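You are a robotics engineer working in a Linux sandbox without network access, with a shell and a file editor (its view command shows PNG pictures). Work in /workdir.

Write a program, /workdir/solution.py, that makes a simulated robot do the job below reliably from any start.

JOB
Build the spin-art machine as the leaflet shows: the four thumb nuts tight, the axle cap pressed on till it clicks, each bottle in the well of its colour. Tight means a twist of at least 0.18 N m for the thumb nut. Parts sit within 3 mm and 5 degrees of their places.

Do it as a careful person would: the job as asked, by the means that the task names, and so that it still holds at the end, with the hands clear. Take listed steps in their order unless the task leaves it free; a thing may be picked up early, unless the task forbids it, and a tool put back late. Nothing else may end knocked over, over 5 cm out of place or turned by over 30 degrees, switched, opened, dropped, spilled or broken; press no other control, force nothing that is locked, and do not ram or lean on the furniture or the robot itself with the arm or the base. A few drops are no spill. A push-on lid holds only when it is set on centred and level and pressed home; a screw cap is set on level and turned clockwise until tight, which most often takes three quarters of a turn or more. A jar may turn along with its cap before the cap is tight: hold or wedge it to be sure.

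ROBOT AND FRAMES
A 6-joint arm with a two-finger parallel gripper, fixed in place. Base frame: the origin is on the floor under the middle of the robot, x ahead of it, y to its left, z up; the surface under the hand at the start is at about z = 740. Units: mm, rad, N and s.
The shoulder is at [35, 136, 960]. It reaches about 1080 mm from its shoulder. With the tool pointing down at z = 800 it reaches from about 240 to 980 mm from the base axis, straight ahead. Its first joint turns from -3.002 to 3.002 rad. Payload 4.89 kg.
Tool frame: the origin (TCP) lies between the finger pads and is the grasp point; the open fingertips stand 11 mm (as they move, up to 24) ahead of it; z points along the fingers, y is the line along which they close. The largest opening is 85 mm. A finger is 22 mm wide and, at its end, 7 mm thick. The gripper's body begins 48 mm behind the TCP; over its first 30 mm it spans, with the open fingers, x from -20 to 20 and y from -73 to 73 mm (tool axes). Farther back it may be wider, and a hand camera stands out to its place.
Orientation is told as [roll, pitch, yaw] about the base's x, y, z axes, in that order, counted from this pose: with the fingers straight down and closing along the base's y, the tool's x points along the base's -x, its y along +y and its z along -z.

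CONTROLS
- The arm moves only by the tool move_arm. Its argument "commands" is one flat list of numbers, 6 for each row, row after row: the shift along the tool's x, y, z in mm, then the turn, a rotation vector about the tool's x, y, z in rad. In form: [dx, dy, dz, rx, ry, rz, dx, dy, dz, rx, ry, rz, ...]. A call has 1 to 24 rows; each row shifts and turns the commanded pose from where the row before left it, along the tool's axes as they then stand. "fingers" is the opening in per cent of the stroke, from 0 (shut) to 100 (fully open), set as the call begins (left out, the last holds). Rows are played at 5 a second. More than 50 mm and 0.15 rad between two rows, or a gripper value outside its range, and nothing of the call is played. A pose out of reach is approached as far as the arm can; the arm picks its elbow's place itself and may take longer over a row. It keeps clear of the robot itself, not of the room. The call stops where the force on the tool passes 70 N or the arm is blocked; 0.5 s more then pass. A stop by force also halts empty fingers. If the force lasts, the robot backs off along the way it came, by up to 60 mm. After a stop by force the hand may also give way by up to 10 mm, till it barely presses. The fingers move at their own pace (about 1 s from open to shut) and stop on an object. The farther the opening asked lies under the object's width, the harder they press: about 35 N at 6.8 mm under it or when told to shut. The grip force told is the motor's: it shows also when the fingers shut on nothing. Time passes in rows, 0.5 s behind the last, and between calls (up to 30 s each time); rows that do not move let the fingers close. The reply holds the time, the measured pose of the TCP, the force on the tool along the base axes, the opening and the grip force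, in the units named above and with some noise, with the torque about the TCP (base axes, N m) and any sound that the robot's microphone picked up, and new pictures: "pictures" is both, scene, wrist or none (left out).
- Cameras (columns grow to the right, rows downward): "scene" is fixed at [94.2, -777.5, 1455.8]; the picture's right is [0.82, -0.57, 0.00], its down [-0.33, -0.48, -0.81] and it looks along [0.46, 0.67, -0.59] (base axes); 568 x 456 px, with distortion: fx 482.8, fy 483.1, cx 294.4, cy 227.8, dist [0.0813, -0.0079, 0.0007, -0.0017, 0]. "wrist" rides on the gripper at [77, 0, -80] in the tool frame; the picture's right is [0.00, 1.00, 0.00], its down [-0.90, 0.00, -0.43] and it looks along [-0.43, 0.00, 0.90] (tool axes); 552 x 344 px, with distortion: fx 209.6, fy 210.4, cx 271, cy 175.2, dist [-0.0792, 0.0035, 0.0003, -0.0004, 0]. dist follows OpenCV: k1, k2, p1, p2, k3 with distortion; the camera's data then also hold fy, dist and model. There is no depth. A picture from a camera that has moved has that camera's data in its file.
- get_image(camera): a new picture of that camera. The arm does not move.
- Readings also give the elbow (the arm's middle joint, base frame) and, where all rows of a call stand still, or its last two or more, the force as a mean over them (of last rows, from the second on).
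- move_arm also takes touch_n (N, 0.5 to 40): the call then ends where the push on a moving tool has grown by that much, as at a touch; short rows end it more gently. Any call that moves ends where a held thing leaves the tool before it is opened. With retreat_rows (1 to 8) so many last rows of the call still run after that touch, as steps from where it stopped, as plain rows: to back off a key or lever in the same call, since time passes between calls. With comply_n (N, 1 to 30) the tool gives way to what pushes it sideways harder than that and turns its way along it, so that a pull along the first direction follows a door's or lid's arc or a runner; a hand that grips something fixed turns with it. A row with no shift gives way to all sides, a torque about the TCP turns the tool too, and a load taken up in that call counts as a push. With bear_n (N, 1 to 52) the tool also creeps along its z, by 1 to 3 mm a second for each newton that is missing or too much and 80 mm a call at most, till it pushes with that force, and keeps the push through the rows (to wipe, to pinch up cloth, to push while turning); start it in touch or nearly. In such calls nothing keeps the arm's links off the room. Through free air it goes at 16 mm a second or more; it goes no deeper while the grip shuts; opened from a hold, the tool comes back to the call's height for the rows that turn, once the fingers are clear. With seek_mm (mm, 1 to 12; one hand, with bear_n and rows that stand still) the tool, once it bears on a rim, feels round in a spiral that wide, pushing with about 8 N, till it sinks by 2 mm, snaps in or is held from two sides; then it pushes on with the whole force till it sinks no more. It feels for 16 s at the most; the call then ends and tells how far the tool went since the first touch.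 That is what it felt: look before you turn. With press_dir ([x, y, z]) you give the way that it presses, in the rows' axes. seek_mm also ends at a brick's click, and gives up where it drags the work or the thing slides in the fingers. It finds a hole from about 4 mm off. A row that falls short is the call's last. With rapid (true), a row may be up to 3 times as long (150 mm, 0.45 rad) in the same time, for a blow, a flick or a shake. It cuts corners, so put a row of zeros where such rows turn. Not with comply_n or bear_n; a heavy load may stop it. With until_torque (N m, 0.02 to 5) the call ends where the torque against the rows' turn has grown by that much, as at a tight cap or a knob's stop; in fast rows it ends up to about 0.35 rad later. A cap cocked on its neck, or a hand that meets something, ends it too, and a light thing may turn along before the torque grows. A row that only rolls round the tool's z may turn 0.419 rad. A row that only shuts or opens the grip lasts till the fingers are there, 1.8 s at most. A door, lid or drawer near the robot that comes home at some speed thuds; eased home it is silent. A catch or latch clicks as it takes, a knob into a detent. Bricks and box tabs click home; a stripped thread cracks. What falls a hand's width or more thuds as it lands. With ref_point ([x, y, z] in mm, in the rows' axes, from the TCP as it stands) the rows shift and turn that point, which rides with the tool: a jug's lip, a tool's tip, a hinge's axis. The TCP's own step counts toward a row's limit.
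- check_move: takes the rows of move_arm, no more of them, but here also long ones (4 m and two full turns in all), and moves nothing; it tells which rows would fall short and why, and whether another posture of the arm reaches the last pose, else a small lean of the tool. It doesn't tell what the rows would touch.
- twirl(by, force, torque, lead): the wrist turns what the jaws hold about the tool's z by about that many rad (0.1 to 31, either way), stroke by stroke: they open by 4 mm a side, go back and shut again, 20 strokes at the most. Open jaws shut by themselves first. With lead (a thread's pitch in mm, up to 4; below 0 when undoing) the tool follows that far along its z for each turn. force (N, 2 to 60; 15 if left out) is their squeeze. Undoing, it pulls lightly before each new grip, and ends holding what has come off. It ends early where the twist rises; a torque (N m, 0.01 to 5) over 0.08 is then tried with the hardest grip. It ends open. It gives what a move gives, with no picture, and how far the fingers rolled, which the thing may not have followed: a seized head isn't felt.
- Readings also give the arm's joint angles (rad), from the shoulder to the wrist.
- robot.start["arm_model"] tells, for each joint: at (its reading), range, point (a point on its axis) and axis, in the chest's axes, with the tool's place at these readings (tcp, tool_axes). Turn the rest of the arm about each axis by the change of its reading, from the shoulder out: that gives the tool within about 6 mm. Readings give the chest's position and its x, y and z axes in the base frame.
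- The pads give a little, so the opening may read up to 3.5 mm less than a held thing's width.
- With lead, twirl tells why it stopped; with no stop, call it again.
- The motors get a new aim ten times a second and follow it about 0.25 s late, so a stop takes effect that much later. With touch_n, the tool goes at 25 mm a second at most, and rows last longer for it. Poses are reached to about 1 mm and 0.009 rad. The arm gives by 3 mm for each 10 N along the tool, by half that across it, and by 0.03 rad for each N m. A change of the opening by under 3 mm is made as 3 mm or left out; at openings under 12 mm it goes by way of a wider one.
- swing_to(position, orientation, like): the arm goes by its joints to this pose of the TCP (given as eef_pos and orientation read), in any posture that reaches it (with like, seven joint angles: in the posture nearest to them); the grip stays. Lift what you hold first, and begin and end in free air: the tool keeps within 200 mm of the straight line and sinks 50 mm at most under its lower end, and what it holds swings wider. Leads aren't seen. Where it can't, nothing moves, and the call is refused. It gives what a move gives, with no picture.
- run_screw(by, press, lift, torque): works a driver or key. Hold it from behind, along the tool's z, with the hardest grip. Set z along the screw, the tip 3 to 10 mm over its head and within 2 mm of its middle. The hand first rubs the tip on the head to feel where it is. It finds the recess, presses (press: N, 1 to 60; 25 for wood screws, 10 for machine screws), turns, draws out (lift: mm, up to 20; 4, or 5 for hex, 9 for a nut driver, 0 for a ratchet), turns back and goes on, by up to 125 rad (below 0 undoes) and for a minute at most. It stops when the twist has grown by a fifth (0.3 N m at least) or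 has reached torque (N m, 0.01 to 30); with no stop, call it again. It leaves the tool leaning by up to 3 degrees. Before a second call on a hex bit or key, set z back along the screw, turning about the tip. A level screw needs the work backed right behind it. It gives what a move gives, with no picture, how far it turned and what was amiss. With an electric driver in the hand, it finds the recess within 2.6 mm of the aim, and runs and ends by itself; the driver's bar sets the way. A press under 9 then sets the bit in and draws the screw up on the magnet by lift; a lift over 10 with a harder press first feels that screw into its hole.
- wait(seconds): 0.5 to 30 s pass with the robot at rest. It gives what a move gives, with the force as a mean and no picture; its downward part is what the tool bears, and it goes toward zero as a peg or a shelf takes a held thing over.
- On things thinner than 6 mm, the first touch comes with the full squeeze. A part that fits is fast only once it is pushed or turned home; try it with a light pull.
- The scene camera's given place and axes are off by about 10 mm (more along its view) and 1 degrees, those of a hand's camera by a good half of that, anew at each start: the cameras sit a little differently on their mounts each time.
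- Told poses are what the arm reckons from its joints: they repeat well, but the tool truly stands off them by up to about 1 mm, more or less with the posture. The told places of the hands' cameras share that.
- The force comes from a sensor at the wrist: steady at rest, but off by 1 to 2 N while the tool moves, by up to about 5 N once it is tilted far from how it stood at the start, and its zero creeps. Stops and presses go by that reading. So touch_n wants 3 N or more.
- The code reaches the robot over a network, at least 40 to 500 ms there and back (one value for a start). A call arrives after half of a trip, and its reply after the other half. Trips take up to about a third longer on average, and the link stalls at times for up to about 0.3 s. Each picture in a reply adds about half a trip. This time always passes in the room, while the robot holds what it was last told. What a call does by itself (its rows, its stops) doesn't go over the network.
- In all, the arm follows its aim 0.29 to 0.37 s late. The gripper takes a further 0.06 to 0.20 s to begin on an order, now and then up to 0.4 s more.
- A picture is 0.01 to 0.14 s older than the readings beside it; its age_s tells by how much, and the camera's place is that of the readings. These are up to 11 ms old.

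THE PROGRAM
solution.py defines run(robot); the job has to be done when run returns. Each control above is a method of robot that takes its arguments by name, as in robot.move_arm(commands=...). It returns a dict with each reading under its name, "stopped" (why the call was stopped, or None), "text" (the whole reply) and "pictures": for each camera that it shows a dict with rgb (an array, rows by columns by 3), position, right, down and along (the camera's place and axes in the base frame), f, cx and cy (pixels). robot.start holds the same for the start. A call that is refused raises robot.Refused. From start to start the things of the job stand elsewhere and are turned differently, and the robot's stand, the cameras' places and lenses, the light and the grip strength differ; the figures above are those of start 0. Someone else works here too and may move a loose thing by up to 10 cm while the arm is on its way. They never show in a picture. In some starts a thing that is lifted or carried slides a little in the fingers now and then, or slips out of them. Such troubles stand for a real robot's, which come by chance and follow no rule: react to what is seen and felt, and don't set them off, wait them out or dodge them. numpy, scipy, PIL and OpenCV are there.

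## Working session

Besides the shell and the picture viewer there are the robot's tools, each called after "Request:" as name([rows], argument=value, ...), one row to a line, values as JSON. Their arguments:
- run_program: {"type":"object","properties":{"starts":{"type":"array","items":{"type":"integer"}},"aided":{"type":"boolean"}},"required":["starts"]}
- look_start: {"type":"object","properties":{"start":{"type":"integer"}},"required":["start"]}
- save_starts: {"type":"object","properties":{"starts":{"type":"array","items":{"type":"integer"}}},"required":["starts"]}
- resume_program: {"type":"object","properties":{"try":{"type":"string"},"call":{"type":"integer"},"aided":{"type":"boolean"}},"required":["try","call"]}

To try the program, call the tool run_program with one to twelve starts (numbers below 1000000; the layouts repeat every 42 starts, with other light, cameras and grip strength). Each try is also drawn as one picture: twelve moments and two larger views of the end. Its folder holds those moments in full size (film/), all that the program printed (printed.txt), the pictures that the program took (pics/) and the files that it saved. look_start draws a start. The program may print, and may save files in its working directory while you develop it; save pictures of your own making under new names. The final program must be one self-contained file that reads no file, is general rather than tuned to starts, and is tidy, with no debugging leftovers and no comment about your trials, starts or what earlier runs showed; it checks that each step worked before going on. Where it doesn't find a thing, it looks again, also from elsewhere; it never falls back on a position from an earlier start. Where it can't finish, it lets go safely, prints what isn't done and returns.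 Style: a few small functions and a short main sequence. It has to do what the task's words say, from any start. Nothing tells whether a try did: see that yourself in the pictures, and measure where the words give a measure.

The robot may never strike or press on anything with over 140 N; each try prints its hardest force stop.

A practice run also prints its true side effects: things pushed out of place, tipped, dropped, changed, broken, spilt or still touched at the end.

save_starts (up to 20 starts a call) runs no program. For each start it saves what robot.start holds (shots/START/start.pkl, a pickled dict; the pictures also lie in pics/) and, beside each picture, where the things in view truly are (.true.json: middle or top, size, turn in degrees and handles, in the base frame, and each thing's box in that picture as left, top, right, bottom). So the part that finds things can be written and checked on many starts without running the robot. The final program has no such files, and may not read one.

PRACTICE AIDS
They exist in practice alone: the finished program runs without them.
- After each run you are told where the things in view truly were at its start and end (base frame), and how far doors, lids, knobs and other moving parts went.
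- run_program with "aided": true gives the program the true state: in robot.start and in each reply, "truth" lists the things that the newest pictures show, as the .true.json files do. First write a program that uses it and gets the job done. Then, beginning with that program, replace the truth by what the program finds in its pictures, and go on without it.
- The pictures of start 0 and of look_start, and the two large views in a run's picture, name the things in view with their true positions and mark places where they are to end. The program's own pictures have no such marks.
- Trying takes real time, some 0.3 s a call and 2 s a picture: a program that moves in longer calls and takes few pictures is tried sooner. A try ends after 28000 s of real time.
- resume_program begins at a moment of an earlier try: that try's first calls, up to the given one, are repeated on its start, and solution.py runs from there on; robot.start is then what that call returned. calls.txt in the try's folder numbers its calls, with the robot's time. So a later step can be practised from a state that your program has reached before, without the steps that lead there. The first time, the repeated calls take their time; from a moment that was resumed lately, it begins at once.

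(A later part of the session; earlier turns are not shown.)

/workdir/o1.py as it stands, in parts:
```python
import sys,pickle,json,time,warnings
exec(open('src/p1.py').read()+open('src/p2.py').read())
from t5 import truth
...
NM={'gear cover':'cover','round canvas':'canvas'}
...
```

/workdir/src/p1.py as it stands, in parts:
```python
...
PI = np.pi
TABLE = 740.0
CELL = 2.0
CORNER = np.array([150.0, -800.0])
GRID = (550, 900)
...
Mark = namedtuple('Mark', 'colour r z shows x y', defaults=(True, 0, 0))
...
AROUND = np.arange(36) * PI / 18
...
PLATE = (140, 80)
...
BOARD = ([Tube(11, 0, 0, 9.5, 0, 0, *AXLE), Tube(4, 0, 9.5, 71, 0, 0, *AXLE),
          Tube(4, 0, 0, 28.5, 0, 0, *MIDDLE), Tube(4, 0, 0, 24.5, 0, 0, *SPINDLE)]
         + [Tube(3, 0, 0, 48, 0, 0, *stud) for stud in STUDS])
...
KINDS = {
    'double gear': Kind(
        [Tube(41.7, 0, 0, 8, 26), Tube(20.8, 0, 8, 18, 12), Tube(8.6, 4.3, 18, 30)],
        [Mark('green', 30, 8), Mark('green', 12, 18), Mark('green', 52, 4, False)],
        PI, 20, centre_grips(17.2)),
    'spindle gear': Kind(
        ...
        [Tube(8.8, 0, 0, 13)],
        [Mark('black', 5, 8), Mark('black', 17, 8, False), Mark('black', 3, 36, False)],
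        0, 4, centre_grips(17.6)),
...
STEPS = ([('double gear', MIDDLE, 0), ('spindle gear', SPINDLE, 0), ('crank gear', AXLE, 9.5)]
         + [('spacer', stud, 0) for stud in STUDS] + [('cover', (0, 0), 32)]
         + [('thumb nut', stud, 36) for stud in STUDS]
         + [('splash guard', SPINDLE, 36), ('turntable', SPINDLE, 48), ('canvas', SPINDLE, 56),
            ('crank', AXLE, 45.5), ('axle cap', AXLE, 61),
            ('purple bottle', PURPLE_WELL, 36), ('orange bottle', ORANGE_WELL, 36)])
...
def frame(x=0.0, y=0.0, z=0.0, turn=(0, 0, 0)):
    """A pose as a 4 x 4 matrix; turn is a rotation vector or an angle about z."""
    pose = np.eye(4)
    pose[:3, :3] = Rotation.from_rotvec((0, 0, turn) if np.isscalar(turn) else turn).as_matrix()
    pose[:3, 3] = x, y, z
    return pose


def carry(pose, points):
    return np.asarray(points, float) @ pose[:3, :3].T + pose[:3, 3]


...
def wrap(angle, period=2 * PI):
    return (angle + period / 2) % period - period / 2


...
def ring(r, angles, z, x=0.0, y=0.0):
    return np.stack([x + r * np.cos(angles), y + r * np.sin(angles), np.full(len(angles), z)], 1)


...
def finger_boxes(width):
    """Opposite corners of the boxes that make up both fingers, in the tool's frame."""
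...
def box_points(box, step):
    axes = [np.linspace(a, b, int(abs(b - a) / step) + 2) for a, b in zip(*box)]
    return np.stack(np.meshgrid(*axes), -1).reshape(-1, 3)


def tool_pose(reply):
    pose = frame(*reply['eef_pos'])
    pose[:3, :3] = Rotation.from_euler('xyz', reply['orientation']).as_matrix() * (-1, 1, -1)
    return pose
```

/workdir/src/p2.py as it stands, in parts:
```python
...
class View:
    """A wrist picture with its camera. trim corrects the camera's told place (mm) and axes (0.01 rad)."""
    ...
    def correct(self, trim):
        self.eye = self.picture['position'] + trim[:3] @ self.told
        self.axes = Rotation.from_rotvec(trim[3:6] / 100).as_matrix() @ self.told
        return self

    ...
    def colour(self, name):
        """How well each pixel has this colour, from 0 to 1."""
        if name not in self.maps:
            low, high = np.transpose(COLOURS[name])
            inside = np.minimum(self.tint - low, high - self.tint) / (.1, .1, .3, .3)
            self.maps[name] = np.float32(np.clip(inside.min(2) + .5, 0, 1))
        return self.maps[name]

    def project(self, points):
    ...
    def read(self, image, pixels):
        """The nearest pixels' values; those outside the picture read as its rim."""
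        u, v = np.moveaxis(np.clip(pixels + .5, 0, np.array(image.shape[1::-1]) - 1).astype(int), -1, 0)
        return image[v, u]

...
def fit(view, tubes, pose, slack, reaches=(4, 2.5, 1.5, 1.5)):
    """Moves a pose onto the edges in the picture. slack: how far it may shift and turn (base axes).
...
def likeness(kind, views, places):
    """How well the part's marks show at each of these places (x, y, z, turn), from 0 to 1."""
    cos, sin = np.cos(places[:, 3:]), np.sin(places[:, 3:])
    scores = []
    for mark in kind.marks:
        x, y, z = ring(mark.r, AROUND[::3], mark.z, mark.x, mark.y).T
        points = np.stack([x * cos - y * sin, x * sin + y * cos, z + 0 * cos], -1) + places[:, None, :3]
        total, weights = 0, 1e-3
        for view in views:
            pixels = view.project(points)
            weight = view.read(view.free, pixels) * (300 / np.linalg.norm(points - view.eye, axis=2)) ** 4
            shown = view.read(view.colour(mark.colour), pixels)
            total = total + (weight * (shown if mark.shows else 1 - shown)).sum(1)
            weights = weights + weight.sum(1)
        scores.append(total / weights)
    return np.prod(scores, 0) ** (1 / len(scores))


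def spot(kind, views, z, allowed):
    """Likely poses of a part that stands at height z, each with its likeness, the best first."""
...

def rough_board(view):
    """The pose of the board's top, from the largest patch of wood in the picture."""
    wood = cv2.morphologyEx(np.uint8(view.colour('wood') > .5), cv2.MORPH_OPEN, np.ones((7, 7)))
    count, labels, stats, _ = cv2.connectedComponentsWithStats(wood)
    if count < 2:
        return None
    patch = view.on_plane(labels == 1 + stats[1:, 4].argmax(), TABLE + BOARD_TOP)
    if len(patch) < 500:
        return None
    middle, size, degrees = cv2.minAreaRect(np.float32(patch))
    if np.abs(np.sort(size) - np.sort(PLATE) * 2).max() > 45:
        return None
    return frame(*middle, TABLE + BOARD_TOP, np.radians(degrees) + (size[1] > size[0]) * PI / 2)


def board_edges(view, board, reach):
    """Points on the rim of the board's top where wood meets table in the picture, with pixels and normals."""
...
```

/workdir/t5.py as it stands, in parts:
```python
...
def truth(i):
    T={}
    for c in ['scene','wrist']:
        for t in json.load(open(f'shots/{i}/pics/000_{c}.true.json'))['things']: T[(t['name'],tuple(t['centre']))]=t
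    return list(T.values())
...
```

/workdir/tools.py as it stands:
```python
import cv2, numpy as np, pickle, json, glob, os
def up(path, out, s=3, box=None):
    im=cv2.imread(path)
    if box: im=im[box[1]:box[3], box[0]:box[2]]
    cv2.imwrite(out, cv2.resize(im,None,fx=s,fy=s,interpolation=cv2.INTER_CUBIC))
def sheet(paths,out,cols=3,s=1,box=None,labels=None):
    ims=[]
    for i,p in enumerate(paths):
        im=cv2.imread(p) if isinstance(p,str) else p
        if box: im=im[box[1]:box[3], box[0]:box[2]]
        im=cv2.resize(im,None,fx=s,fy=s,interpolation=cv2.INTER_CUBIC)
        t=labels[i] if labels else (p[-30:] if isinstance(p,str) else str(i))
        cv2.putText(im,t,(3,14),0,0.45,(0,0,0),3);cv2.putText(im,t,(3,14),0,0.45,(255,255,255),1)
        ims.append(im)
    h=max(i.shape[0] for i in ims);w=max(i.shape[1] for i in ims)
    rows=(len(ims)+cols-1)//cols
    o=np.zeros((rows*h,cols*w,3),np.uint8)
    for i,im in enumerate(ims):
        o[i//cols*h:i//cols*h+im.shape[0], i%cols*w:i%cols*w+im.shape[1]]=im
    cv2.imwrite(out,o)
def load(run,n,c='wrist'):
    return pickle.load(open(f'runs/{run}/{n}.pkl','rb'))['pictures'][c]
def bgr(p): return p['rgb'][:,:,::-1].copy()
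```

View /workdir/v/a.png

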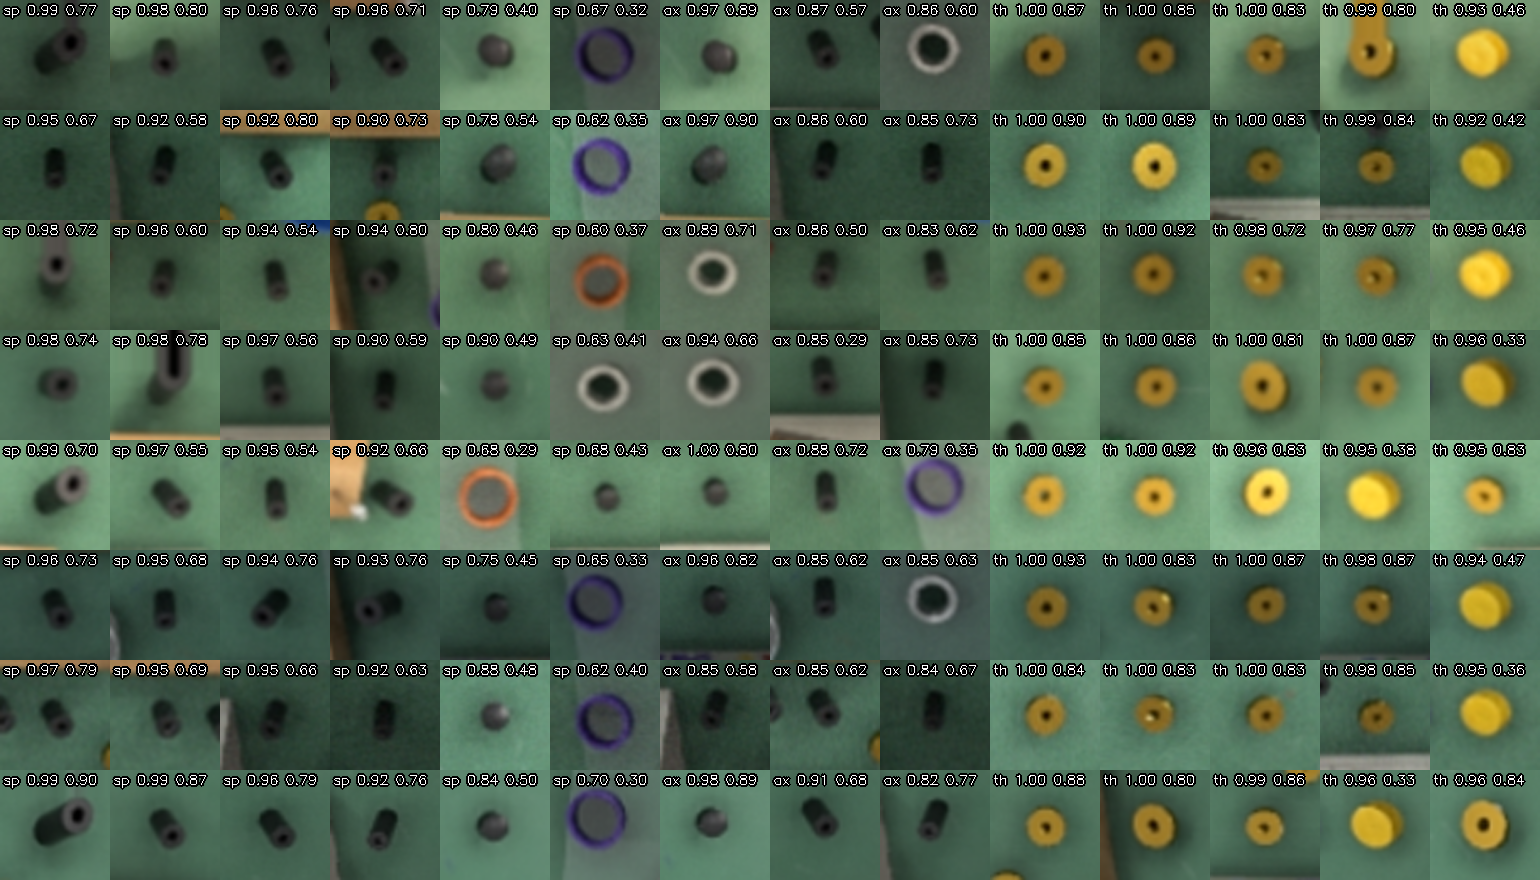

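```bash
cd /workdir && python - <<'E'
s=open('src/p1.py').read()
s=s.replace("[Mark('black', 5, 8), Mark('black', 17, 8, False), Mark('black', 3, 36, False)]","[Mark('black', 5, 7), Mark('black', 17, 8, False)]")
open('src/p1.py','w').write(s)
s=open('src/p2.py').read()
s=s.replace("axis=2)) ** 4","axis=2)) ** 2")
s=s.replace('''def rough_board(view):''','''def sightings(kind, views, z, allowed, most):
    """Poses of up to so many parts of a kind, each with a score from its colours and edges, the best first."""
    found = []
    for pose, score in spot(kind, views, z, allowed)[:most + 3]:
        nearest = sorted((view for view in views if view.read(view.free, view.project(pose[:3, 3]))),
                         key=lambda view: np.linalg.norm(view.eye - pose[:3, 3]))[:3]
        slack = (2, 2, 0, 0, 0, .05 * (kind.period == 2 * PI))
        fits = [fit(view, kind.tubes, pose, slack, (2.5, 1.5)) for view in nearest]
        if fits and score > .6:
            found.append((fits[0][0], score + np.mean([share for _, share in fits])))
    return sorted(found, key=lambda entry: -entry[1])


def rough_board(view):''')
open('src/p2.py','w').write(s)
E
cat > src/p3.py <<'E'
# ---------------------------------------------------------------- the bench

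class Part:
    def __init__(self, name, pose):
        self.name, self.kind, self.pose = name, KINDS[name], pose


def cells(points):
    """The indices of the map cells under these points."""
    index = np.clip(((points[..., :2] - CORNER) / CELL + .5).astype(int), 0, np.array(GRID) - 1)
    return index[..., 0], index[..., 1]


def cell_points(z):
    x, y = np.indices(GRID) * CELL + CORNER[:, None, None]
    return np.stack([x, y, np.full(GRID, z)], -1)


def disc(radius):
    return cv2.getStructuringElement(cv2.MORPH_ELLIPSE, (2 * int(radius / CELL) + 1,) * 2)


def pile(heights, pose, tubes, plate=None):
    """Raises a height map to the tops of these tubes and, if given, of a plate of that thickness."""
    shapes = [(ring(tube.r + .5, AROUND, tube.top, tube.x, tube.y)) for tube in tubes]
    if plate is not None:
        shapes.append(box_points(((-PLATE[0], -PLATE[1], plate), (*PLATE, plate)), 999))
    for shape in shapes:
        points = carry(pose, shape)
        rim = cv2.convexHull(np.int32(np.stack(cells(points)[::-1], 1)))
        inside = cv2.fillConvexPoly(np.zeros(GRID, np.uint8), rim, 1) > 0
        heights[inside] = np.maximum(heights[inside], points[:, 2].max())
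    return heights


class Bench:
    """What is known to stand where: the board, the loose and the mounted parts, and all else."""

    def __init__(self, board):
        self.board, self.loose, self.mounted = board, [], []
        self.others = np.zeros(GRID, np.float32)

    def heights(self, without=None, others=True):
        """A map of the heights of all that stands on the table; bare table reads 0."""
        heights = pile(self.others * others, self.board, BOARD, 0)
        for part in self.loose + self.mounted:
            if part is not without:
                pile(heights, part.pose, part.kind.tubes, 4 if part.name == 'cover' else None)
        return heights

    def survey(self, views, wanted):
        """Finds the wanted parts (a list of names), and maps the walls, the leaflet and other things."""
        points = cell_points(TABLE)
        bare = np.max([view.read(view.colour('table') * view.free, view.project(points)) for view in views], 0)
        bare = cv2.morphologyEx(np.uint8(bare > .5), cv2.MORPH_OPEN, disc(6))
        _, labels, stats, _ = cv2.connectedComponentsWithStats(cv2.dilate(bare, disc(10)))
        bare[labels != 1 + stats[1:, 4].argmax()] = 0
        top = cv2.fillConvexPoly(np.zeros(GRID, np.uint8), cv2.convexHull(cv2.findNonZero(bare)), 1)
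        near_bare = cv2.dilate(bare, disc(75)) & top > 0
        self.loose = []
        for name in sorted(set(wanted), key=lambda name: (name != 'cover', -KINDS[name].tubes[0].r, name[0] == 'a')):
            taken = self.heights(others=False) > 0
            found = sightings(KINDS[name], views, TABLE, lambda xy: (near_bare & ~taken)[cells(xy)],
                              wanted.count(name))
            self.loose += [Part(name, pose) for pose, score in found[:wanted.count(name)] if score > 1.1]
            if name != 'cover' or 1: self.log.append((name, [round(s, 2) for _, s in found]))
        known = cv2.dilate(np.uint8(self.heights(others=False) > 0), disc(12))
        self.map_others(bare, cv2.morphologyEx(top & (1 - bare) & (1 - known), cv2.MORPH_OPEN, disc(6)))

    def map_others(self, bare, things):
        """Small things count as low, wide ones as slopes like the leaflet, the table's far sides as walls."""
        wide = cv2.dilate(cv2.morphologyEx(things, cv2.MORPH_OPEN, disc(40)), disc(20)) & things
        depth = np.cumsum(wide, 0) * CELL
        self.others = np.float32(things * (TABLE + 16) + np.minimum(2 * depth, 250) * wide)
        rows, columns = np.nonzero(bare)
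        self.others[rows.max() + 4:] = self.others[:, columns.max() + 4:] = TABLE + 500


E
cat > o3.py <<'E'
from o1 import *
exec(open('src/p3.py').read())
from tools import sheet
ims=[]
for i in eval(sys.argv[1]):
    V,b,trim,n=survey(i);t0=time.time()
    B=Bench(b);B.log=[];B.survey(V[:7],[s[0] for s in STEPS]);H=B.heights()
    T=truth(i);bad=[]
    for t in T:
        nm=NM.get(t['name'],t['name']);d=min([np.hypot(*(p.pose[:2,3]-t['centre'][:2])) for p in B.loose if p.name==nm or 'bottle' in nm and 'bottle' in p.name]+[999])
        if d>(16 if nm=='crank' else 2.5): bad.append((nm,round(d,1)))
    print(i,len(B.loose),bad,round(time.time()-t0,1),' '.join(n[:2]+n[-2:]+':'+','.join(map(str,s[:1+sum(k[0]==n for k in STEPS)])) for n,s in B.log))
    im=cv2.applyColorMap(np.uint8(np.sqrt(np.clip(H-740,0,300)/300)*255),cv2.COLORMAP_JET);im[H==0]=255
    ims.append(im[::-1,::-1].copy())
sheet(ims,'v/a.png',3,.6)
E
python o3.py "range(12)"
```

```text
0 19 [('spindle gear', np.float64(3.9)), ('dropper bottle', np.float64(2.7))] 11.9 coer:1.59 sprd:1.38 crar:1.37 tule:1.44,1.07 doar:1.42 caas:1.8,1.25 spar:1.34,0.86 crnk:1.67,1.27 pule:1.47 orle:1.47 thut:1.87,1.86,1.82,1.78,1.33 sper:1.77,1.75,1.72,1.66,1.18 axap:1.88,1.18
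1 19 [] 11.6 coer:1.66 sprd:1.42 crar:1.42 tule:1.45,1.13 doar:1.39 caas:1.87,1.26 spar:1.37,0.82 crnk:1.7,1.2 pule:1.58 orle:1.51 thut:1.9,1.89,1.84,1.83,1.34 sper:1.67,1.6,1.6,1.46,1.26 axap:1.85,1.31
2 19 [('spindle gear', np.float64(4.0)), ('spacer', np.float64(4.9)), ('turntable', np.float64(3.0))] 12.0 coer:1.46 sprd:1.37 crar:1.3 tule:1.37,1.06 doar:1.36 caas:1.76,1.19 spar:1.38 crnk:1.61 pule:1.45 orle:1.5 thut:1.93,1.92,1.72,1.7,1.33 sper:1.7,1.7,1.57,1.48,1.16 axap:1.87,1.26
3 19 [('crank gear', np.float64(2.8)), ('spacer', np.float64(4.1)), ('crank', np.float64(16.0)), ('dropper bottle', np.float64(5.0))] 11.2 coer:1.49 sprd:1.35 crar:1.28 tule:1.38,1.09 doar:1.49 caas:1.78,1.22 spar:1.53,0.91 crnk:1.63,1.14 pule:1.52 orle:1.56 thut:1.87,1.87,1.85,1.8,1.19 sper:1.75,1.74,1.52,1.48,1.3 axap:1.84,1.32
4 19 [('spacer', np.float64(2.6))] 11.3 coer:1.43 sprd:1.4 crar:1.48 tule:1.4,1.03 doar:1.4 caas:1.78,1.26 spar:1.51 crnk:1.66,1.08 pule:1.46 orle:1.52 thut:1.92,1.92,1.79,1.78,1.45 sper:1.68,1.55,1.51,1.49,1.05 axap:1.77,1.37
5 19 [('crank gear', np.float64(2.5)), ('turntable', np.float64(2.7))] 11.7 coer:1.6 sprd:1.38 crar:1.58 tule:1.35,1.06 doar:1.5 caas:1.76,1.25 spar:1.55 crnk:1.62,1.22 pule:1.5 orle:1.57 thut:1.93,1.87,1.85,1.83,1.42 sper:1.68,1.67,1.64,1.61,1.17 axap:1.81,1.36
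6 19 [('spindle gear', np.float64(2.8))] 12.5 coer:1.64 sprd:1.4 crar:1.32 tule:1.48,1.12 doar:1.41 caas:1.86,1.2 spar:1.44 crnk:1.73,1.18 pule:1.54 orle:1.62 thut:1.84,1.83,1.83,1.82,1.33 sper:1.75,1.62,1.6,1.53,1.34 axap:1.9,1.26
7 19 [] 11.6 coer:1.58 sprd:1.42 crar:1.72 tule:1.47,1.17 doar:1.56 caas:1.81,1.31 spar:1.41,0.77 crnk:1.73,1.28 pule:1.56 orle:1.59 thut:1.88,1.85,1.79,1.76,1.25 sper:1.93,1.85,1.71,1.68,1.27 axap:1.88,1.52
8 19 [('crank gear', np.float64(2.7)), ('spacer', np.float64(2.9)), ('cover', np.float64(3.1)), ('canvas', np.float64(3.6)), ('dropper bottle', np.float64(3.3))] 12.3 coer:1.65 sprd:1.43 crar:1.52 tule:1.6,1.16 doar:1.54 caas:1.77,1.26 spar:1.4 crnk:1.66,1.19 pule:1.53 orle:1.59 thut:1.87,1.83,1.81,1.8,1.34 sper:1.86,1.8,1.76,1.62,1.21 axap:1.84,1.26
9 19 [] 11.7 coer:1.6 sprd:1.43 crar:1.42 tule:1.55,1.17 doar:1.59 caas:1.87,1.3 spar:1.43,0.86 crnk:1.68,1.28 pule:1.56 orle:1.58 thut:1.96,1.87,1.86,1.85,1.41 sper:1.82,1.79,1.74,1.73,1.18 axap:1.85,1.34
10 19 [('spindle gear', np.float64(2.9))] 13.4 coer:1.59 sprd:1.41 crar:1.46 tule:1.42,1.07 doar:1.52 caas:1.81,1.25 spar:1.41,0.93 crnk:1.61,1.21 pule:1.55 orle:1.53 thut:1.86,1.85,1.84,1.84,1.23 sper:1.86,1.85,1.78,1.65,1.13 axap:1.87,1.23
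11 19 [('spindle gear', np.float64(2.7)), ('crank gear', np.float64(3.3)), ('spacer', np.float64(5.1)), ('spacer', np.float64(3.5)), ('spacer', np.float64(3.9)), ('splash guard', np.float64(3.5)), ('turntable', np.float64(3.4)), ('dropper bottle', np.float64(2.6)), ('dropper bottle', np.float64(3.3)), ('thumb nut', np.float64(2.9)), ('thumb nut', np.float64(2.8))] 11.7 coer:1.62 sprd:1.43 crar:1.47 tule:1.46,1.13 doar:1.56 caas:1.88,1.24 spar:1.5 crnk:1.72,1.15 pule:1.55 orle:1.34 thut:1.88,1.86,1.85,1.81,1.29 sper:1.86,1.65,1.54,1.47,1.26 axap:1.82,1.17
```

View /workdir/v/a.png

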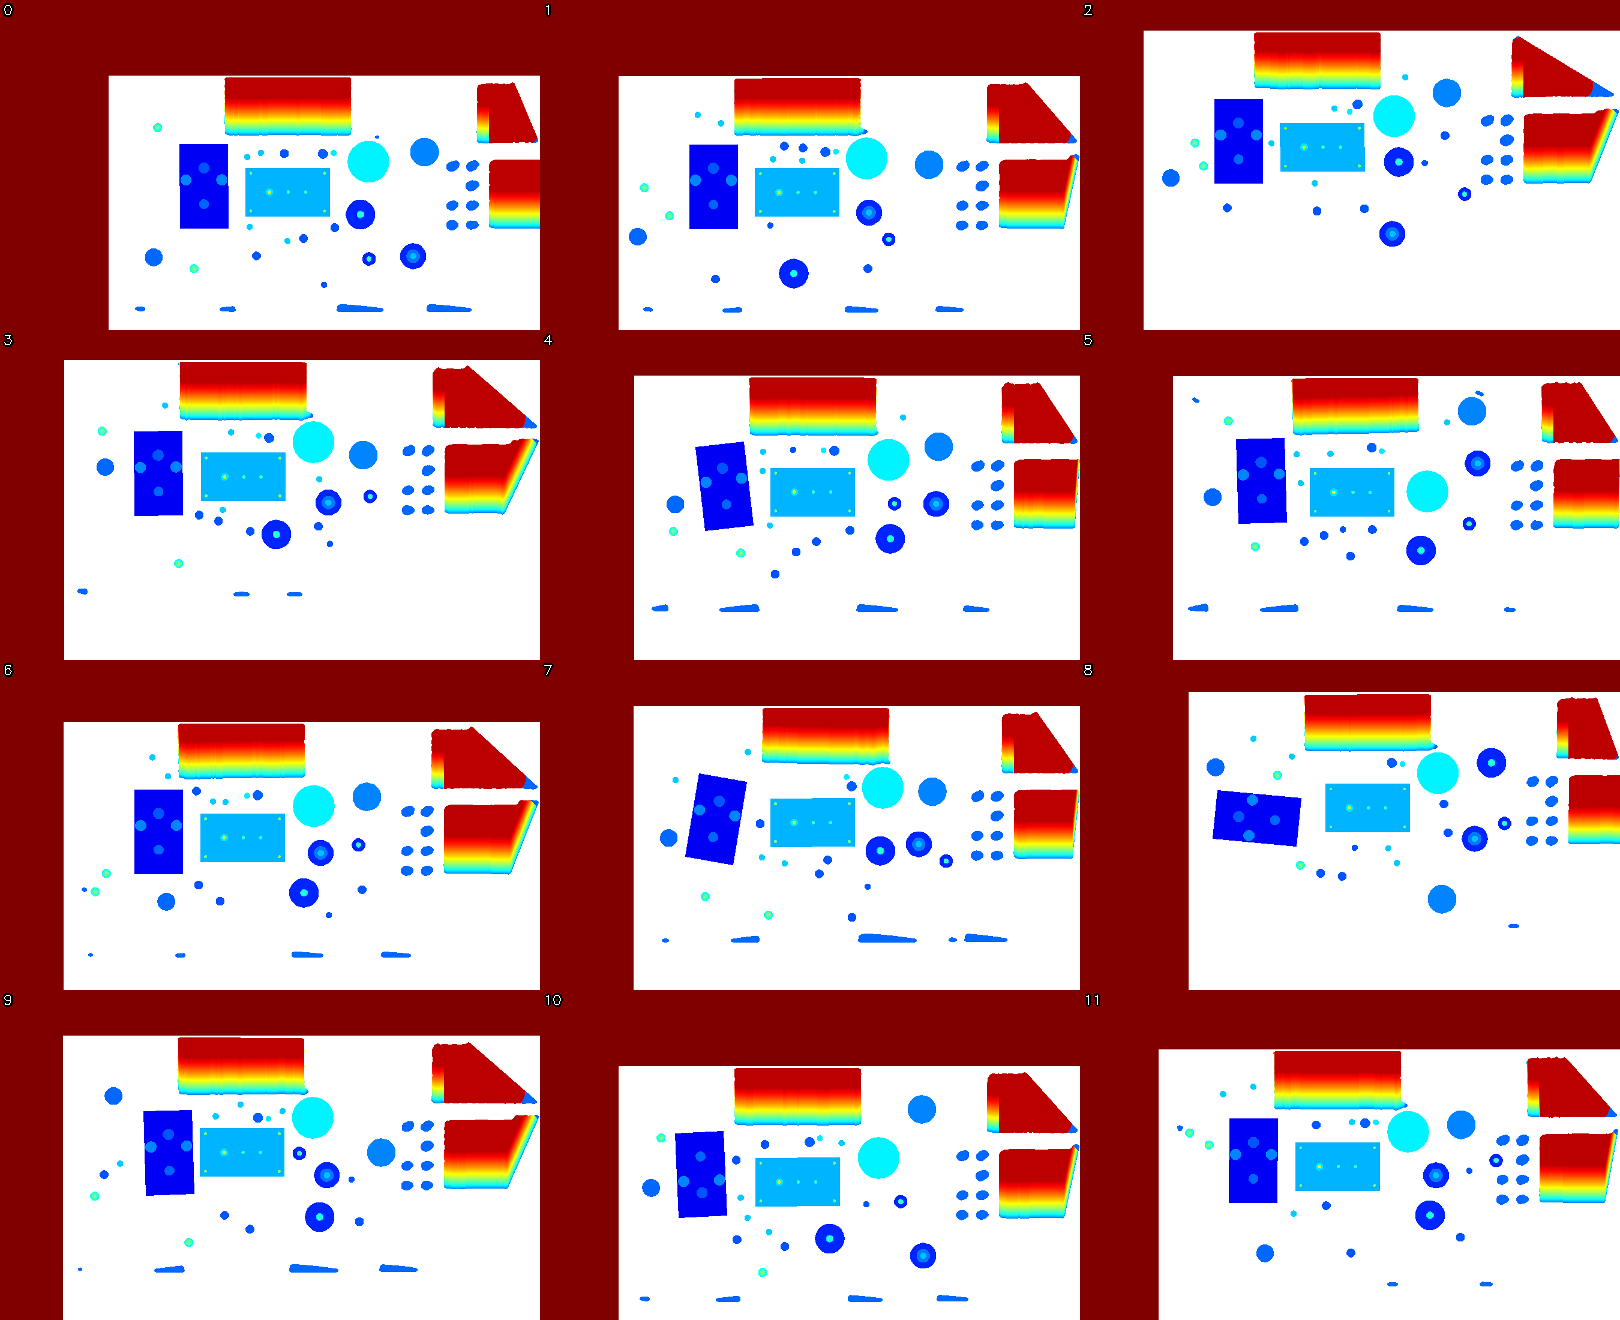

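```bash
cd /workdir && cat > o4.py <<'E'
from o1 import *
for i in eval(sys.argv[1]):
    V,b,trim,n=survey(i);print(i,b[:2,3],trim)
    for t in truth(i):
        nm=NM.get(t['name'],t['name'])
        if nm not in('spacer','thumb nut','canvas'): continue
        p=frame(*t['centre'][:2],TABLE);out=[]
        for k,v in enumerate(V):
            if v.read(v.free,v.project(p[:3,3])):
                q,s=fit(v,KINDS[nm].tubes,p,(3,3,0,0,0,0))
                if s>.6: out.append(f'{k}:({q[0,3]-p[0,3]:.1f},{q[1,3]-p[1,3]:.1f})')
        print('  ',nm,t['centre'][:2],*out)
E
python o4.py "[11,2]"
```

```text
11 [660.31 140.48] [ 1.5   9.26 -5.89  0.3  -0.25  0.08]
   spacer [897.0, 521.0] 2:(7.6,1.9) 3:(4.4,0.8) 4:(4.7,4.1) 7:(4.6,2.9)
   spacer [805.0, 93.0] 0:(3.9,-0.2) 1:(6.8,-0.1) 3:(1.6,0.4) 4:(3.4,-0.3) 5:(2.3,0.7) 7:(3.7,-0.5) 8:(3.7,-0.1) 9:(3.3,0.3)
   spacer [502.0, 286.0] 0:(1.9,0.7) 1:(1.8,0.8) 2:(1.4,1.1) 5:(1.3,1.8) 6:(1.4,1.2) 7:(1.5,0.8) 9:(1.1,0.9) 10:(1.7,1.1)
   spacer [923.0, 420.0] 2:(7.4,1.5) 3:(4.2,0.9) 4:(5.1,3.6)
   canvas [370.0, 381.0] 0:(1.9,0.2) 1:(1.5,0.6) 2:(1.5,1.0) 9:(0.5,0.8)
   thumb nut [796.0, 211.0] 0:(3.3,0.9) 1:(4.1,0.9) 3:(2.4,1.1) 4:(2.9,0.6) 5:(2.3,1.1) 7:(2.7,0.7) 8:(3.3,1.3) 10:(2.7,1.3)
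   thumb nut [527.0, 178.0] 0:(2.5,0.1) 1:(2.7,0.3) 2:(2.2,1.1) 3:(2.0,1.5) 5:(2.1,-0.1) 6:(1.9,-0.7) 7:(1.9,0.2) 8:(1.6,0.5) 9:(1.7,0.4) 10:(2.1,0.6) 11:(1.7,0.5)
2 [758.51 191.11] [-3.49 -1.17 -3.81  0.69  0.31 -1.26]
   spacer [638.0, 217.0] 1:(0.5,0.6) 2:(1.2,-2.0) 3:(0.8,-0.1) 4:(-0.0,-0.3) 5:(-0.2,1.2) 7:(-0.7,-0.5) 8:(-0.3,0.2) 9:(-0.7,0.9) 10:(-0.6,-0.1) 11:(-0.8,0.0)
   spacer [771.0, 361.0] 0:(4.1,3.2) 2:(3.0,-1.9) 3:(0.7,-0.1) 4:(0.5,1.0)
   spacer [887.0, 150.0] 4:(0.1,0.4) 8:(0.5,0.1) 10:(-0.0,0.5)
   spacer [987.0, -87.0]
   canvas [656.0, 696.0] 0:(-0.6,2.6) 1:(-0.5,2.2) 2:(-0.1,0.8) 3:(-0.2,0.0) 4:(0.0,-0.2)
   thumb nut [556.0, 507.0] 0:(-0.3,1.8) 1:(-0.8,1.6) 2:(0.2,0.9) 10:(-2.9,3.1) 11:(-1.7,2.8)
   thumb nut [545.0, 208.0] 0:(0.2,0.8) 1:(0.7,0.7) 2:(0.3,0.3) 6:(-0.6,0.5) 9:(0.1,0.5) 11:(-0.6,0.4)
```

```bash
cd /workdir && cat > o5.py <<'E'
from o1 import *
for i in eval(sys.argv[1]):
    V,b,trim,n=survey(i)
    rims=[board_edges(v,b,2.5) for v in V]
    obs=[];P0=[]
    for t in truth(i):
        nm=NM.get(t['name'],t['name'])
        if nm not in('thumb nut','canvas'): continue
        p=frame(*t['centre'][:2],TABLE);h=KINDS[nm].tubes[0].top
        for k,v in enumerate(V):
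            if v.read(v.free,v.project(p[:3,3])):
                q,s=fit(v,KINDS[nm].tubes,p,(3,3,0,0,0,0))
                if s>.7: obs.append((len(P0),k,v.project(q[:3,3]+[0,0,h*.7])))
        P0.append(p[:3,3]+[0,0,h*.7])
    P0=np.array(P0);L0=V[0].lens.copy();D0=V[0].dist.copy()
    for mode in (0,1,2):
      def res(x):
        B=b@frame(x[0],x[1],x[10]*(mode>0),x[2]/100);P=P0+np.c_[x[16:].reshape(-1,2),np.zeros(len(P0))]
        for v in V:
            v.correct(x[4:10]);v.lens=L0.copy();v.dist=D0.copy()
            if mode>1: v.lens[0,0]*=1+x[11]/100;v.lens[1,1]*=1+x[11]/100;v.lens[:2,2]+=x[12:14];v.dist[0]+=x[14]/100
        r=[((v.project(carry(B,p))-e)*n).sum(1)+x[3] for v,(p,e,n) in zip(V,rims)]
        r2=[(V[k].project(P[j])-uv)*3 for j,k,uv in obs]
        return np.concatenate(r+r2+[x[10:16]*.01])
      o=least_squares(res,np.r_[np.zeros(4),trim,np.zeros(6+2*len(P0))],loss='soft_l1',f_scale=.3)
      print(i,mode,'cost %.0f'%o.cost,'bias %.2f'%o.x[3],'trim',o.x[4:10],'dz,f,cx,cy,k1',o.x[10:15],'err',o.x[16:].round(1))
    print(L0[0,0],L0[1,1],L0[:2,2],D0)
E
python o5.py "[0,1,2,3,8,11]"
```

```text
0 0 cost 40 bias 0.04 trim [-6.88  1.22  3.15  0.05  0.39  1.69] dz,f,cx,cy,k1 [ 0. -0.  0.  0. -0.] err [0.3 0.5 0.7 0.6 0.9 0.1]
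0 1 cost 40 bias 0.04 trim [-6.87  1.28  3.05  0.04  0.39  1.69] dz,f,cx,cy,k1 [ 0.13 -0.    0.   -0.   -0.  ] err [0.3 0.6 0.7 0.7 0.9 0.1]
0 2 cost 37 bias 0.10 trim [-6.97  1.09  3.73 -0.04  0.49  1.71] dz,f,cx,cy,k1 [-0.14 -0.21 -0.34 -0.25  0.01] err [0.2 0.7 0.6 0.6 0.7 0.1]
209.6 210.4 [271.  175.2] [-0.08  0.    0.   -0.    0.  ]
1 0 cost 39 bias 0.00 trim [-1.79 -2.28 -1.37  1.22 -0.07  0.5 ] dz,f,cx,cy,k1 [-0. -0. -0.  0. -0.] err [-1.   0.8 -0.7  0.7 -1.3  1.1]
1 1 cost 38 bias 0.03 trim [-1.82 -2.48 -1.03  1.23 -0.07  0.49] dz,f,cx,cy,k1 [-0.44 -0.   -0.   -0.    0.  ] err [-1.   0.5 -0.8  0.6 -1.1  0.9]
1 2 cost 32 bias 0.04 trim [-2.47 -2.53 -1.61  1.23  0.2   0.52] dz,f,cx,cy,k1 [-0.21  0.17 -1.18 -0.15 -0.05] err [-0.9  0.9 -0.6  1.  -1.3  1. ]
209.6 210.4 [271.  175.2] [-0.08  0.    0.   -0.    0.  ]
2 0 cost 46 bias 0.26 trim [-3.46 -0.98 -3.71  0.62  0.32 -1.26] dz,f,cx,cy,k1 [ 0.  0. -0. -0.  0.] err [-0.3  0.6 -0.4  1.7  0.   0.6]
2 1 cost 46 bias 0.29 trim [-3.48 -1.23 -3.32  0.64  0.32 -1.26] dz,f,cx,cy,k1 [-0.52 -0.   -0.    0.   -0.  ] err [-0.4  0.4 -0.5  1.3  0.1  0.6]
2 2 cost 44 bias 0.31 trim [-3.63 -1.43 -3.41  0.54  0.36 -1.24] dz,f,cx,cy,k1 [-0.6   0.03 -0.22 -0.35  0.04] err [-0.3  0.4 -0.4  1.2  0.2  0.6]
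209.6 210.4 [271.  175.2] [-0.08  0.    0.   -0.    0.  ]
3 0 cost 37 bias 0.24 trim [-2.64  2.8  11.43 -0.05  0.68  0.24] dz,f,cx,cy,k1 [ 0. -0.  0. -0.  0.] err [ 1.7  0.2  1.1 -0.6  1.6 -1.5]
3 1 cost 35 bias 0.27 trim [-2.66  2.52 11.98 -0.05  0.67  0.24] dz,f,cx,cy,k1 [-0.73  0.   -0.    0.    0.  ] err [ 1.5 -0.4  1.1 -0.8  1.5 -1.6]
3 2 cost 28 bias 0.25 trim [-3.26  2.58 11.19 -0.03  0.91  0.25] dz,f,cx,cy,k1 [-0.45  0.25 -1.09 -0.04 -0.03] err [ 1.7 -0.3  1.1 -0.6  1.6 -1.4]
209.6 210.4 [271.  175.2] [-0.08  0.    0.   -0.    0.  ]
8 0 cost 69 bias -0.13 trim [-1.72  3.52 -6.85  0.76 -1.1  -0.58] dz,f,cx,cy,k1 [-0.  0. -0. -0. -0.] err [-3.2 -0.8 -1.5 -0.5 -3.1  0.3]
8 1 cost 67 bias -0.06 trim [-1.79  2.84 -5.83  0.82 -1.12 -0.58] dz,f,cx,cy,k1 [-1.35  0.   -0.    0.    0.  ] err [-3.5 -1.8 -1.7  0.2 -2.4  0. ]
8 2 cost 50 bias -0.07 trim [-2.56  2.51 -6.95  0.73 -0.99 -0.58] dz,f,cx,cy,k1 [-1.23  0.34 -0.84 -0.49  0.06] err [-3.7 -3.1 -1.5  0.6 -2.4 -0. ]
209.6 210.4 [271.  175.2] [-0.08  0.    0.   -0.    0.  ]
11 0 cost 43 bias 0.04 trim [ 1.52  9.59 -5.8   0.18 -0.25  0.08] dz,f,cx,cy,k1 [ 0. -0.  0.  0.  0.] err [1.4 0.6 2.6 1.1 1.8 0.4]
11 1 cost 43 bias 0.04 trim [ 1.52  9.6  -5.82  0.18 -0.25  0.08] dz,f,cx,cy,k1 [ 0.03 -0.    0.    0.   -0.  ] err [1.4 0.6 2.6 1.1 1.8 0.4]
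11 2 cost 33 bias 0.20 trim [ 1.37  9.21 -4.36 -0.18  0.08  0.16] dz,f,cx,cy,k1 [-0.52 -0.44 -0.97 -1.    0.02] err [1.2 0.9 2.6 1.3 1.8 0.4]
209.6 210.4 [271.  175.2] [-0.08  0.    0.   -0.    0.  ]
```

```bash
cd /workdir && cat > src/p4.py <<'E'
# ---------------------------------------------------------------- the arm

SHOULDER = np.array([60.0, 0.0, 960.0])
CRUISE = TABLE + 215
MARGINS = {0: 1000, 2: 100, 4: 20, 6: 5, 9: 1, 13: .2}


def hand(x, y, z, yaw=0.0, lean=0.0, roll=0.0):
    """A pose of the tool; it points down, or with a lean toward its yaw."""
    return tool_pose({'eef_pos': (x, y, z), 'orientation': (roll, -lean, yaw)})


def raised(pose, rise):
    return frame(z=rise) @ pose


def posture(pose):
    """For a pose of the tool: the first joint's angle, the forearm's end and the last joint's angle."""
    wrist = carry(pose, (0, 0, -242)) - SHOULDER
    swing = np.arctan2(wrist[1], wrist[0]) - np.arcsin(134 / max(np.hypot(*wrist[:2]), 134))
    side = np.array([-np.sin(swing), np.cos(swing), 0])
    outward = np.cross(pose[:3, 2], side)
    outward /= np.linalg.norm(outward)
    forearm = SHOULDER + wrist - 134 * side - 100 * outward
    return swing, forearm, np.arctan2(outward @ pose[:3, 1], -outward @ pose[:3, 0])


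def stretch(pose):
    """The distance from the shoulder to the forearm's end; 817 with a straight elbow."""
    return np.linalg.norm(posture(pose)[1] - SHOULDER)


def within_reach(pose, most=808):
    return 250 < stretch(pose) < most and abs(posture(pose)[2]) < 2.93


def drawn_in(pose, most=806):
    """The pose, shifted toward the robot as far as the arm's reach asks."""
    while stretch(pose) > most:
        swing = posture(pose)[0]
        pose = frame(-2 * np.cos(swing), -2 * np.sin(swing)) @ pose
    return pose


def stance(pose):
    """The arguments of hand() for a pose, with the yaw counted on from the arm's own direction."""
    roll, pitch, yaw = Rotation.from_matrix(pose[:3, :3] * (-1, 1, -1)).as_euler('xyz')
    swing = posture(pose)[0]
    return np.r_[pose[:3, 3], swing + wrap(yaw - swing), -pitch, roll]


class Room:
    """Rates poses of the hand by how near it comes to the things in a height map."""

    def __init__(self, heights, width):
        self.levels = np.stack([cv2.dilate(heights, disc(margin)) + margin for margin in MARGINS], -1)
        boxes = finger_boxes(width) + [((35, -24, -115), (108, 24, -68)), ((-42, -42, -290), (42, 42, -78))]
        self.hand = np.vstack([box_points(box, 4 if box[1][2] > -10 else 10) for box in boxes])
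        self.forearm = box_points(((-250, -50, -55), (50, 190, -55)), 16)

    def cost(self, pose):
        swing, forearm, _ = posture(pose)
        points = np.vstack([carry(pose, self.hand), carry(frame(*forearm, swing), self.forearm)])
        touching = (self.levels[cells(points)] > points[:, 2:]).sum(0)
        through_table = points[:, 2].min() < TABLE + 1 or points[points[:, 2] > -1][-1, 2] < TABLE + 15
        return np.sqrt(touching) @ list(MARGINS.values()) + 1e5 * through_table


class Arm:
    def __init__(self, robot):
        self.robot, self.trim = robot, np.zeros(6)
        self.note(robot.start)
        self.aim = self.pose

    def note(self, reply):
        self.reply, self.pose, self.width = reply, tool_pose(reply), reply['width']
        self.aim = self.pose
        return reply

    def rows(self, goals, step):
        rows, here = [], self.aim
        for goal in goals:
            start, end = stance(here), stance(goal)
            count = int(max(np.linalg.norm((end - start)[:3]) / step, np.abs(end - start)[3:].sum() / .13)) + 1
            for between in np.linspace(start, end, count + 1)[1:]:
                there = hand(*between)
                change = np.linalg.inv(here) @ there
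                rows.append([*change[:3, 3], *Rotation.from_matrix(change[:3, :3]).as_rotvec()])
                here = there
        return rows

    def move(self, *goals, step=40, rest=0, opening=None, **options):
        """Goes through the poses in straight lines and rests for so many rows. Tells what stopped it, if anything."""
        rows = self.rows(goals, step) + [[0] * 6] * rest
        if opening is not None:
            options['fingers'] = float(np.clip(opening / .85, 0, 100))
        for first in range(0, len(rows), 24):
            commands = [float(value) for row in rows[first:first + 24] for value in row]
            if self.note(self.robot.move_arm(commands=commands, **options))['stopped']:
                return self.reply['stopped']
        return None

    def look(self):
        self.move(rest=1, pictures='wrist')
        return View(self.reply, self.trim)


E
cat > src/dev.py <<'E'


class Log:
    """dev only: prints every call and keeps replies with pictures"""
    def __init__(s,robot): s.r=robot; s.start=robot.start; s.Refused=robot.Refused; s.n=0; s.f=open('log.txt','w')
    def __getattr__(s,name):
        def call(**k):
            import pickle
            r=getattr(s.r,name)(**k); s.n+=1
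            kk={a:(round(b,2) if isinstance(b,float) else b) for a,b in k.items() if a!='commands'}
            t=r['text'].split('\n')
            extra=[l for l in t if not any(l.startswith(p) for p in('clock','eef_pos','orientation','ft_force','wrist_torque','width','gripper_force','joint','elbow','mean force','chest'))]
            print(f"#{s.n} {name} n={len(k.get('commands',[]))//6} {kk} -> t={r.get('clock')} p={r.get('eef_pos')} o={r.get('orientation')} F={r.get('mean force') or r.get('ft_force')} T={r.get('wrist_torque')} w={r.get('width')} g={r.get('gripper_force')} stop={r['stopped']} {' | '.join(extra)[:400]}",file=s.f,flush=True)
            if r.get('pictures'): pickle.dump(dict(r),open(f'r{s.n}.pkl','wb'))
            return r
        return call
    def say(s,*a): print('   ',*a,file=s.f,flush=True)
np.set_printoptions(precision=2,suppress=True,linewidth=200)
E
cat > exp/e5.py <<'E'
def run(robot):
    robot=Log(robot);a=Arm(robot)
    a.move(hand(560,130,1100));v=a.look();b=rough_board(v);bx,by=b[:2,3]
    rng=np.random.default_rng(0)
    # pure tracking: how well are commanded poses met
    aim=a.pose
    def go(g,**k):
        nonlocal aim
        a.aim=aim;a.move(g,**k);aim=g
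        robot.say('err',(stance(a.pose)-stance(g))*[1,1,1,1e3,1e3,1e3],'q6',round(posture(a.pose)[2],3),a.reply['joint angles'][-1])
    for k in range(6):
        g=hand(bx+rng.uniform(-60,60),by+rng.uniform(-120,120),940,rng.uniform(-2,2))
        go(g,opening=0);go(raised(g,-40));go(raised(g,-50),step=3);go(raised(g,-50),rest=3)
    for dx,dy in[(-45,90),(45,-90),(-45,-90)]:
        g=hand(bx+dx,by+dy,900);a.move(g);a.move(raised(g,-95));robot.say('touch')
        a.move(raised(g,-125),step=2,touch_n=4);a.move(rest=3);a.move(raised(a.pose,-1),rest=3);a.move(raised(a.pose,-1),rest=3);a.move(g)
E
cat > b.sh <<'E'
#!/bin/bash
cd /workdir; cat src/p[0-9].py src/dev.py $1 > solution.py; python -m py_compile solution.py
E
chmod +x b.sh; ./b.sh exp/e5.py
```

```text
(no output)
```

Request:
run_program(starts=[0,8,11])

```text
start 0: the program ran to its end; ended at 89 s after 48 calls; force stops 0; side effects: none; picture: runs/009_start0/film.png
truly, at the start (base frame, mm): spindle gear middle [382.0, -232.0, 769.0], turned -68.0 degrees; double gear middle [394.0, -378.0, 755.0], turned -108.0 degrees; crank gear middle [534.0, -203.0, 765.0], turned -80.0 degrees; spacer middle [492.0, 166.0, 756.0], turned -46.0 degrees; spacer middle [725.0, 175.0, 756.0], turned -25.0 degrees; spacer middle [444.0, 40.0, 756.0], turned -56.0 degrees; spacer middle [738.0, 129.0, 756.0], turned 51.0 degrees; gear cover middle [628.0, 320.0, 750.0], turned 0.0 degrees; splash guard middle [708.0, -229.0, 760.0], turned -91.0 degrees; turntable middle [740.0, -416.0, 750.0], turned -172.0 degrees; round canvas middle [391.0, 486.0, 748.0], turned 91.0 degrees; crank middle [737.0, -92.0, 760.0], turned -84.0 degrees; dropper bottle middle [821.0, 474.0, 780.0], turned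 -117.0 degrees; dropper bottle middle [353.0, 352.0, 780.0], turned 142.0 degrees; thumb nut middle [395.0, 143.0, 746.0], turned -64.0 degrees; thumb nut middle [453.0, -13.0, 746.0], turned -129.0 degrees
truly, at the end (base frame, mm): spindle gear middle [382.0, -232.0, 769.0], turned -68.0 degrees; double gear middle [394.0, -378.0, 755.0], turned -108.0 degrees; crank gear middle [534.0, -203.0, 765.0], turned -80.0 degrees; spacer middle [492.0, 166.0, 756.0], turned -46.0 degrees; spacer middle [725.0, 175.0, 756.0], turned -25.0 degrees; spacer middle [444.0, 40.0, 756.0], turned -56.0 degrees; spacer middle [738.0, 129.0, 756.0], turned 51.0 degrees; gear cover middle [628.0, 320.0, 750.0], turned 0.0 degrees; splash guard middle [708.0, -229.0, 760.0], turned -91.0 degrees; turntable middle [740.0, -416.0, 750.0], turned -172.0 degrees; round canvas middle [391.0, 486.0, 748.0], turned 91.0 degrees; crank middle [737.0, -92.0, 760.0], turned -84.0 degrees; dropper bottle middle [821.0, 474.0, 780.0], turned -117.0 degrees; dropper bottle middle [353.0, 352.0, 780.0], turned 142.0 degrees; thumb nut middle [395.0, 143.0, 746.0], turned -64.0 degrees; thumb nut middle [453.0, -13.0, 746.0], turned -129.0 degrees

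start 8: the program ran to its end; ended at 89 s after 48 calls; force stops 0; side effects: none; picture: runs/009_start8/film.png
truly, at the start (base frame, mm): spindle gear middle [706.0, -418.0, 769.0], turned 83.0 degrees; double gear middle [655.0, -318.0, 755.0], turned -95.0 degrees; crank gear middle [909.0, -373.0, 765.0], turned 47.0 degrees; spacer middle [623.0, -28.0, 756.0], turned -7.0 degrees; spacer middle [988.0, 421.0, 756.0], turned -86.0 degrees; spacer middle [930.0, 293.0, 756.0], turned 2.0 degrees; spacer middle [574.0, -57.0, 756.0], turned 143.0 degrees; gear cover middle [724.0, 410.0, 750.0], turned 84.0 degrees; splash guard middle [873.0, -195.0, 760.0], turned -90.0 degrees; turntable middle [453.0, -208.0, 750.0], turned -120.0 degrees; round canvas middle [895.0, 548.0, 748.0], turned -59.0 degrees; crank middle [906.0, -54.0, 760.0], turned -94.0 degrees; dropper bottle middle [566.0, 266.0, 780.0], turned 51.0 degrees; dropper bottle middle [868.0, 342.0, 780.0], turned 16.0 degrees; thumb nut middle [771.0, -215.0, 746.0], turned 113.0 degrees; thumb nut middle [530.0, 125.0, 746.0], turned 19.0 degrees
truly, at the end (base frame, mm): spindle gear middle [706.0, -418.0, 769.0], turned 83.0 degrees; double gear middle [655.0, -318.0, 755.0], turned -95.0 degrees; crank gear middle [909.0, -373.0, 765.0], turned 47.0 degrees; spacer middle [623.0, -28.0, 756.0], turned -7.0 degrees; spacer middle [988.0, 421.0, 756.0], turned -86.0 degrees; spacer middle [930.0, 293.0, 756.0], turned 2.0 degrees; spacer middle [574.0, -57.0, 756.0], turned 143.0 degrees; gear cover middle [724.0, 410.0, 750.0], turned 84.0 degrees; splash guard middle [873.0, -195.0, 760.0], turned -90.0 degrees; turntable middle [453.0, -208.0, 750.0],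 turned -120.0 degrees; round canvas middle [895.0, 548.0, 748.0], turned -59.0 degrees; crank middle [906.0, -54.0, 760.0], turned -94.0 degrees; dropper bottle middle [566.0, 266.0, 780.0], turned 51.0 degrees; dropper bottle middle [868.0, 342.0, 780.0], turned 16.0 degrees; thumb nut middle [771.0, -215.0, 746.0], turned 113.0 degrees; thumb nut middle [530.0, 125.0, 746.0], turned 19.0 degrees

start 11: the program ran to its end; ended at 95 s after 48 calls; force stops 0; side effects: none; picture: runs/009_start11/film.png
truly, at the start (base frame, mm): spindle gear middle [678.0, -388.0, 769.0], turned -171.0 degrees; double gear middle [629.0, -188.0, 755.0], turned -84.0 degrees; crank gear middle [495.0, -167.0, 765.0], turned -146.0 degrees; spacer middle [897.0, 521.0, 756.0], turned -83.0 degrees; spacer middle [805.0, 93.0, 756.0], turned 148.0 degrees; spacer middle [502.0, 286.0, 756.0], turned 45.0 degrees; spacer middle [923.0, 420.0, 756.0], turned 80.0 degrees; gear cover middle [678.0, 420.0, 750.0], turned 0.0 degrees; splash guard middle [773.0, -95.0, 760.0], turned -90.0 degrees; turntable middle [796.0, -272.0, 750.0], turned -156.0 degrees; round canvas middle [370.0, 381.0, 748.0], turned 162.0 degrees; crank middle [803.0, 34.0, 760.0], turned -84.0 degrees; dropper bottle middle [730.0, 568.0, 780.0], turned 55.0 degrees; dropper bottle middle [770.0, 631.0, 780.0], turned 155.0 degrees; thumb nut middle [796.0, 211.0, 746.0], turned -23.0 degrees; thumb nut middle [527.0, 178.0, 746.0], turned -148.0 degrees
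truly, at the end (base frame, mm): spindle gear middle [678.0, -388.0, 769.0], turned -171.0 degrees; double gear middle [629.0, -188.0, 755.0], turned -84.0 degrees; crank gear middle [495.0, -167.0, 765.0], turned -146.0 degrees; spacer middle [897.0, 521.0, 756.0], turned -83.0 degrees; spacer middle [805.0, 93.0, 756.0], turned 148.0 degrees; spacer middle [502.0, 286.0, 756.0], turned 45.0 degrees; spacer middle [923.0, 420.0, 756.0], turned 80.0 degrees; gear cover middle [678.0, 420.0, 750.0], turned 0.0 degrees; splash guard middle [773.0, -95.0, 760.0], turned -90.0 degrees; turntable middle [796.0, -272.0, 750.0], turned -156.0 degrees; round canvas middle [370.0, 381.0, 748.0], turned 162.0 degrees; crank middle [803.0, 34.0, 760.0], turned -84.0 degrees; dropper bottle middle [730.0, 568.0, 780.0], turned 55.0 degrees; dropper bottle middle [770.0, 631.0, 780.0], turned 155.0 degrees; thumb nut middle [796.0, 211.0, 746.0], turned -23.0 degrees; thumb nut middle [527.0, 178.0, 746.0], turned -148.0 degrees
```

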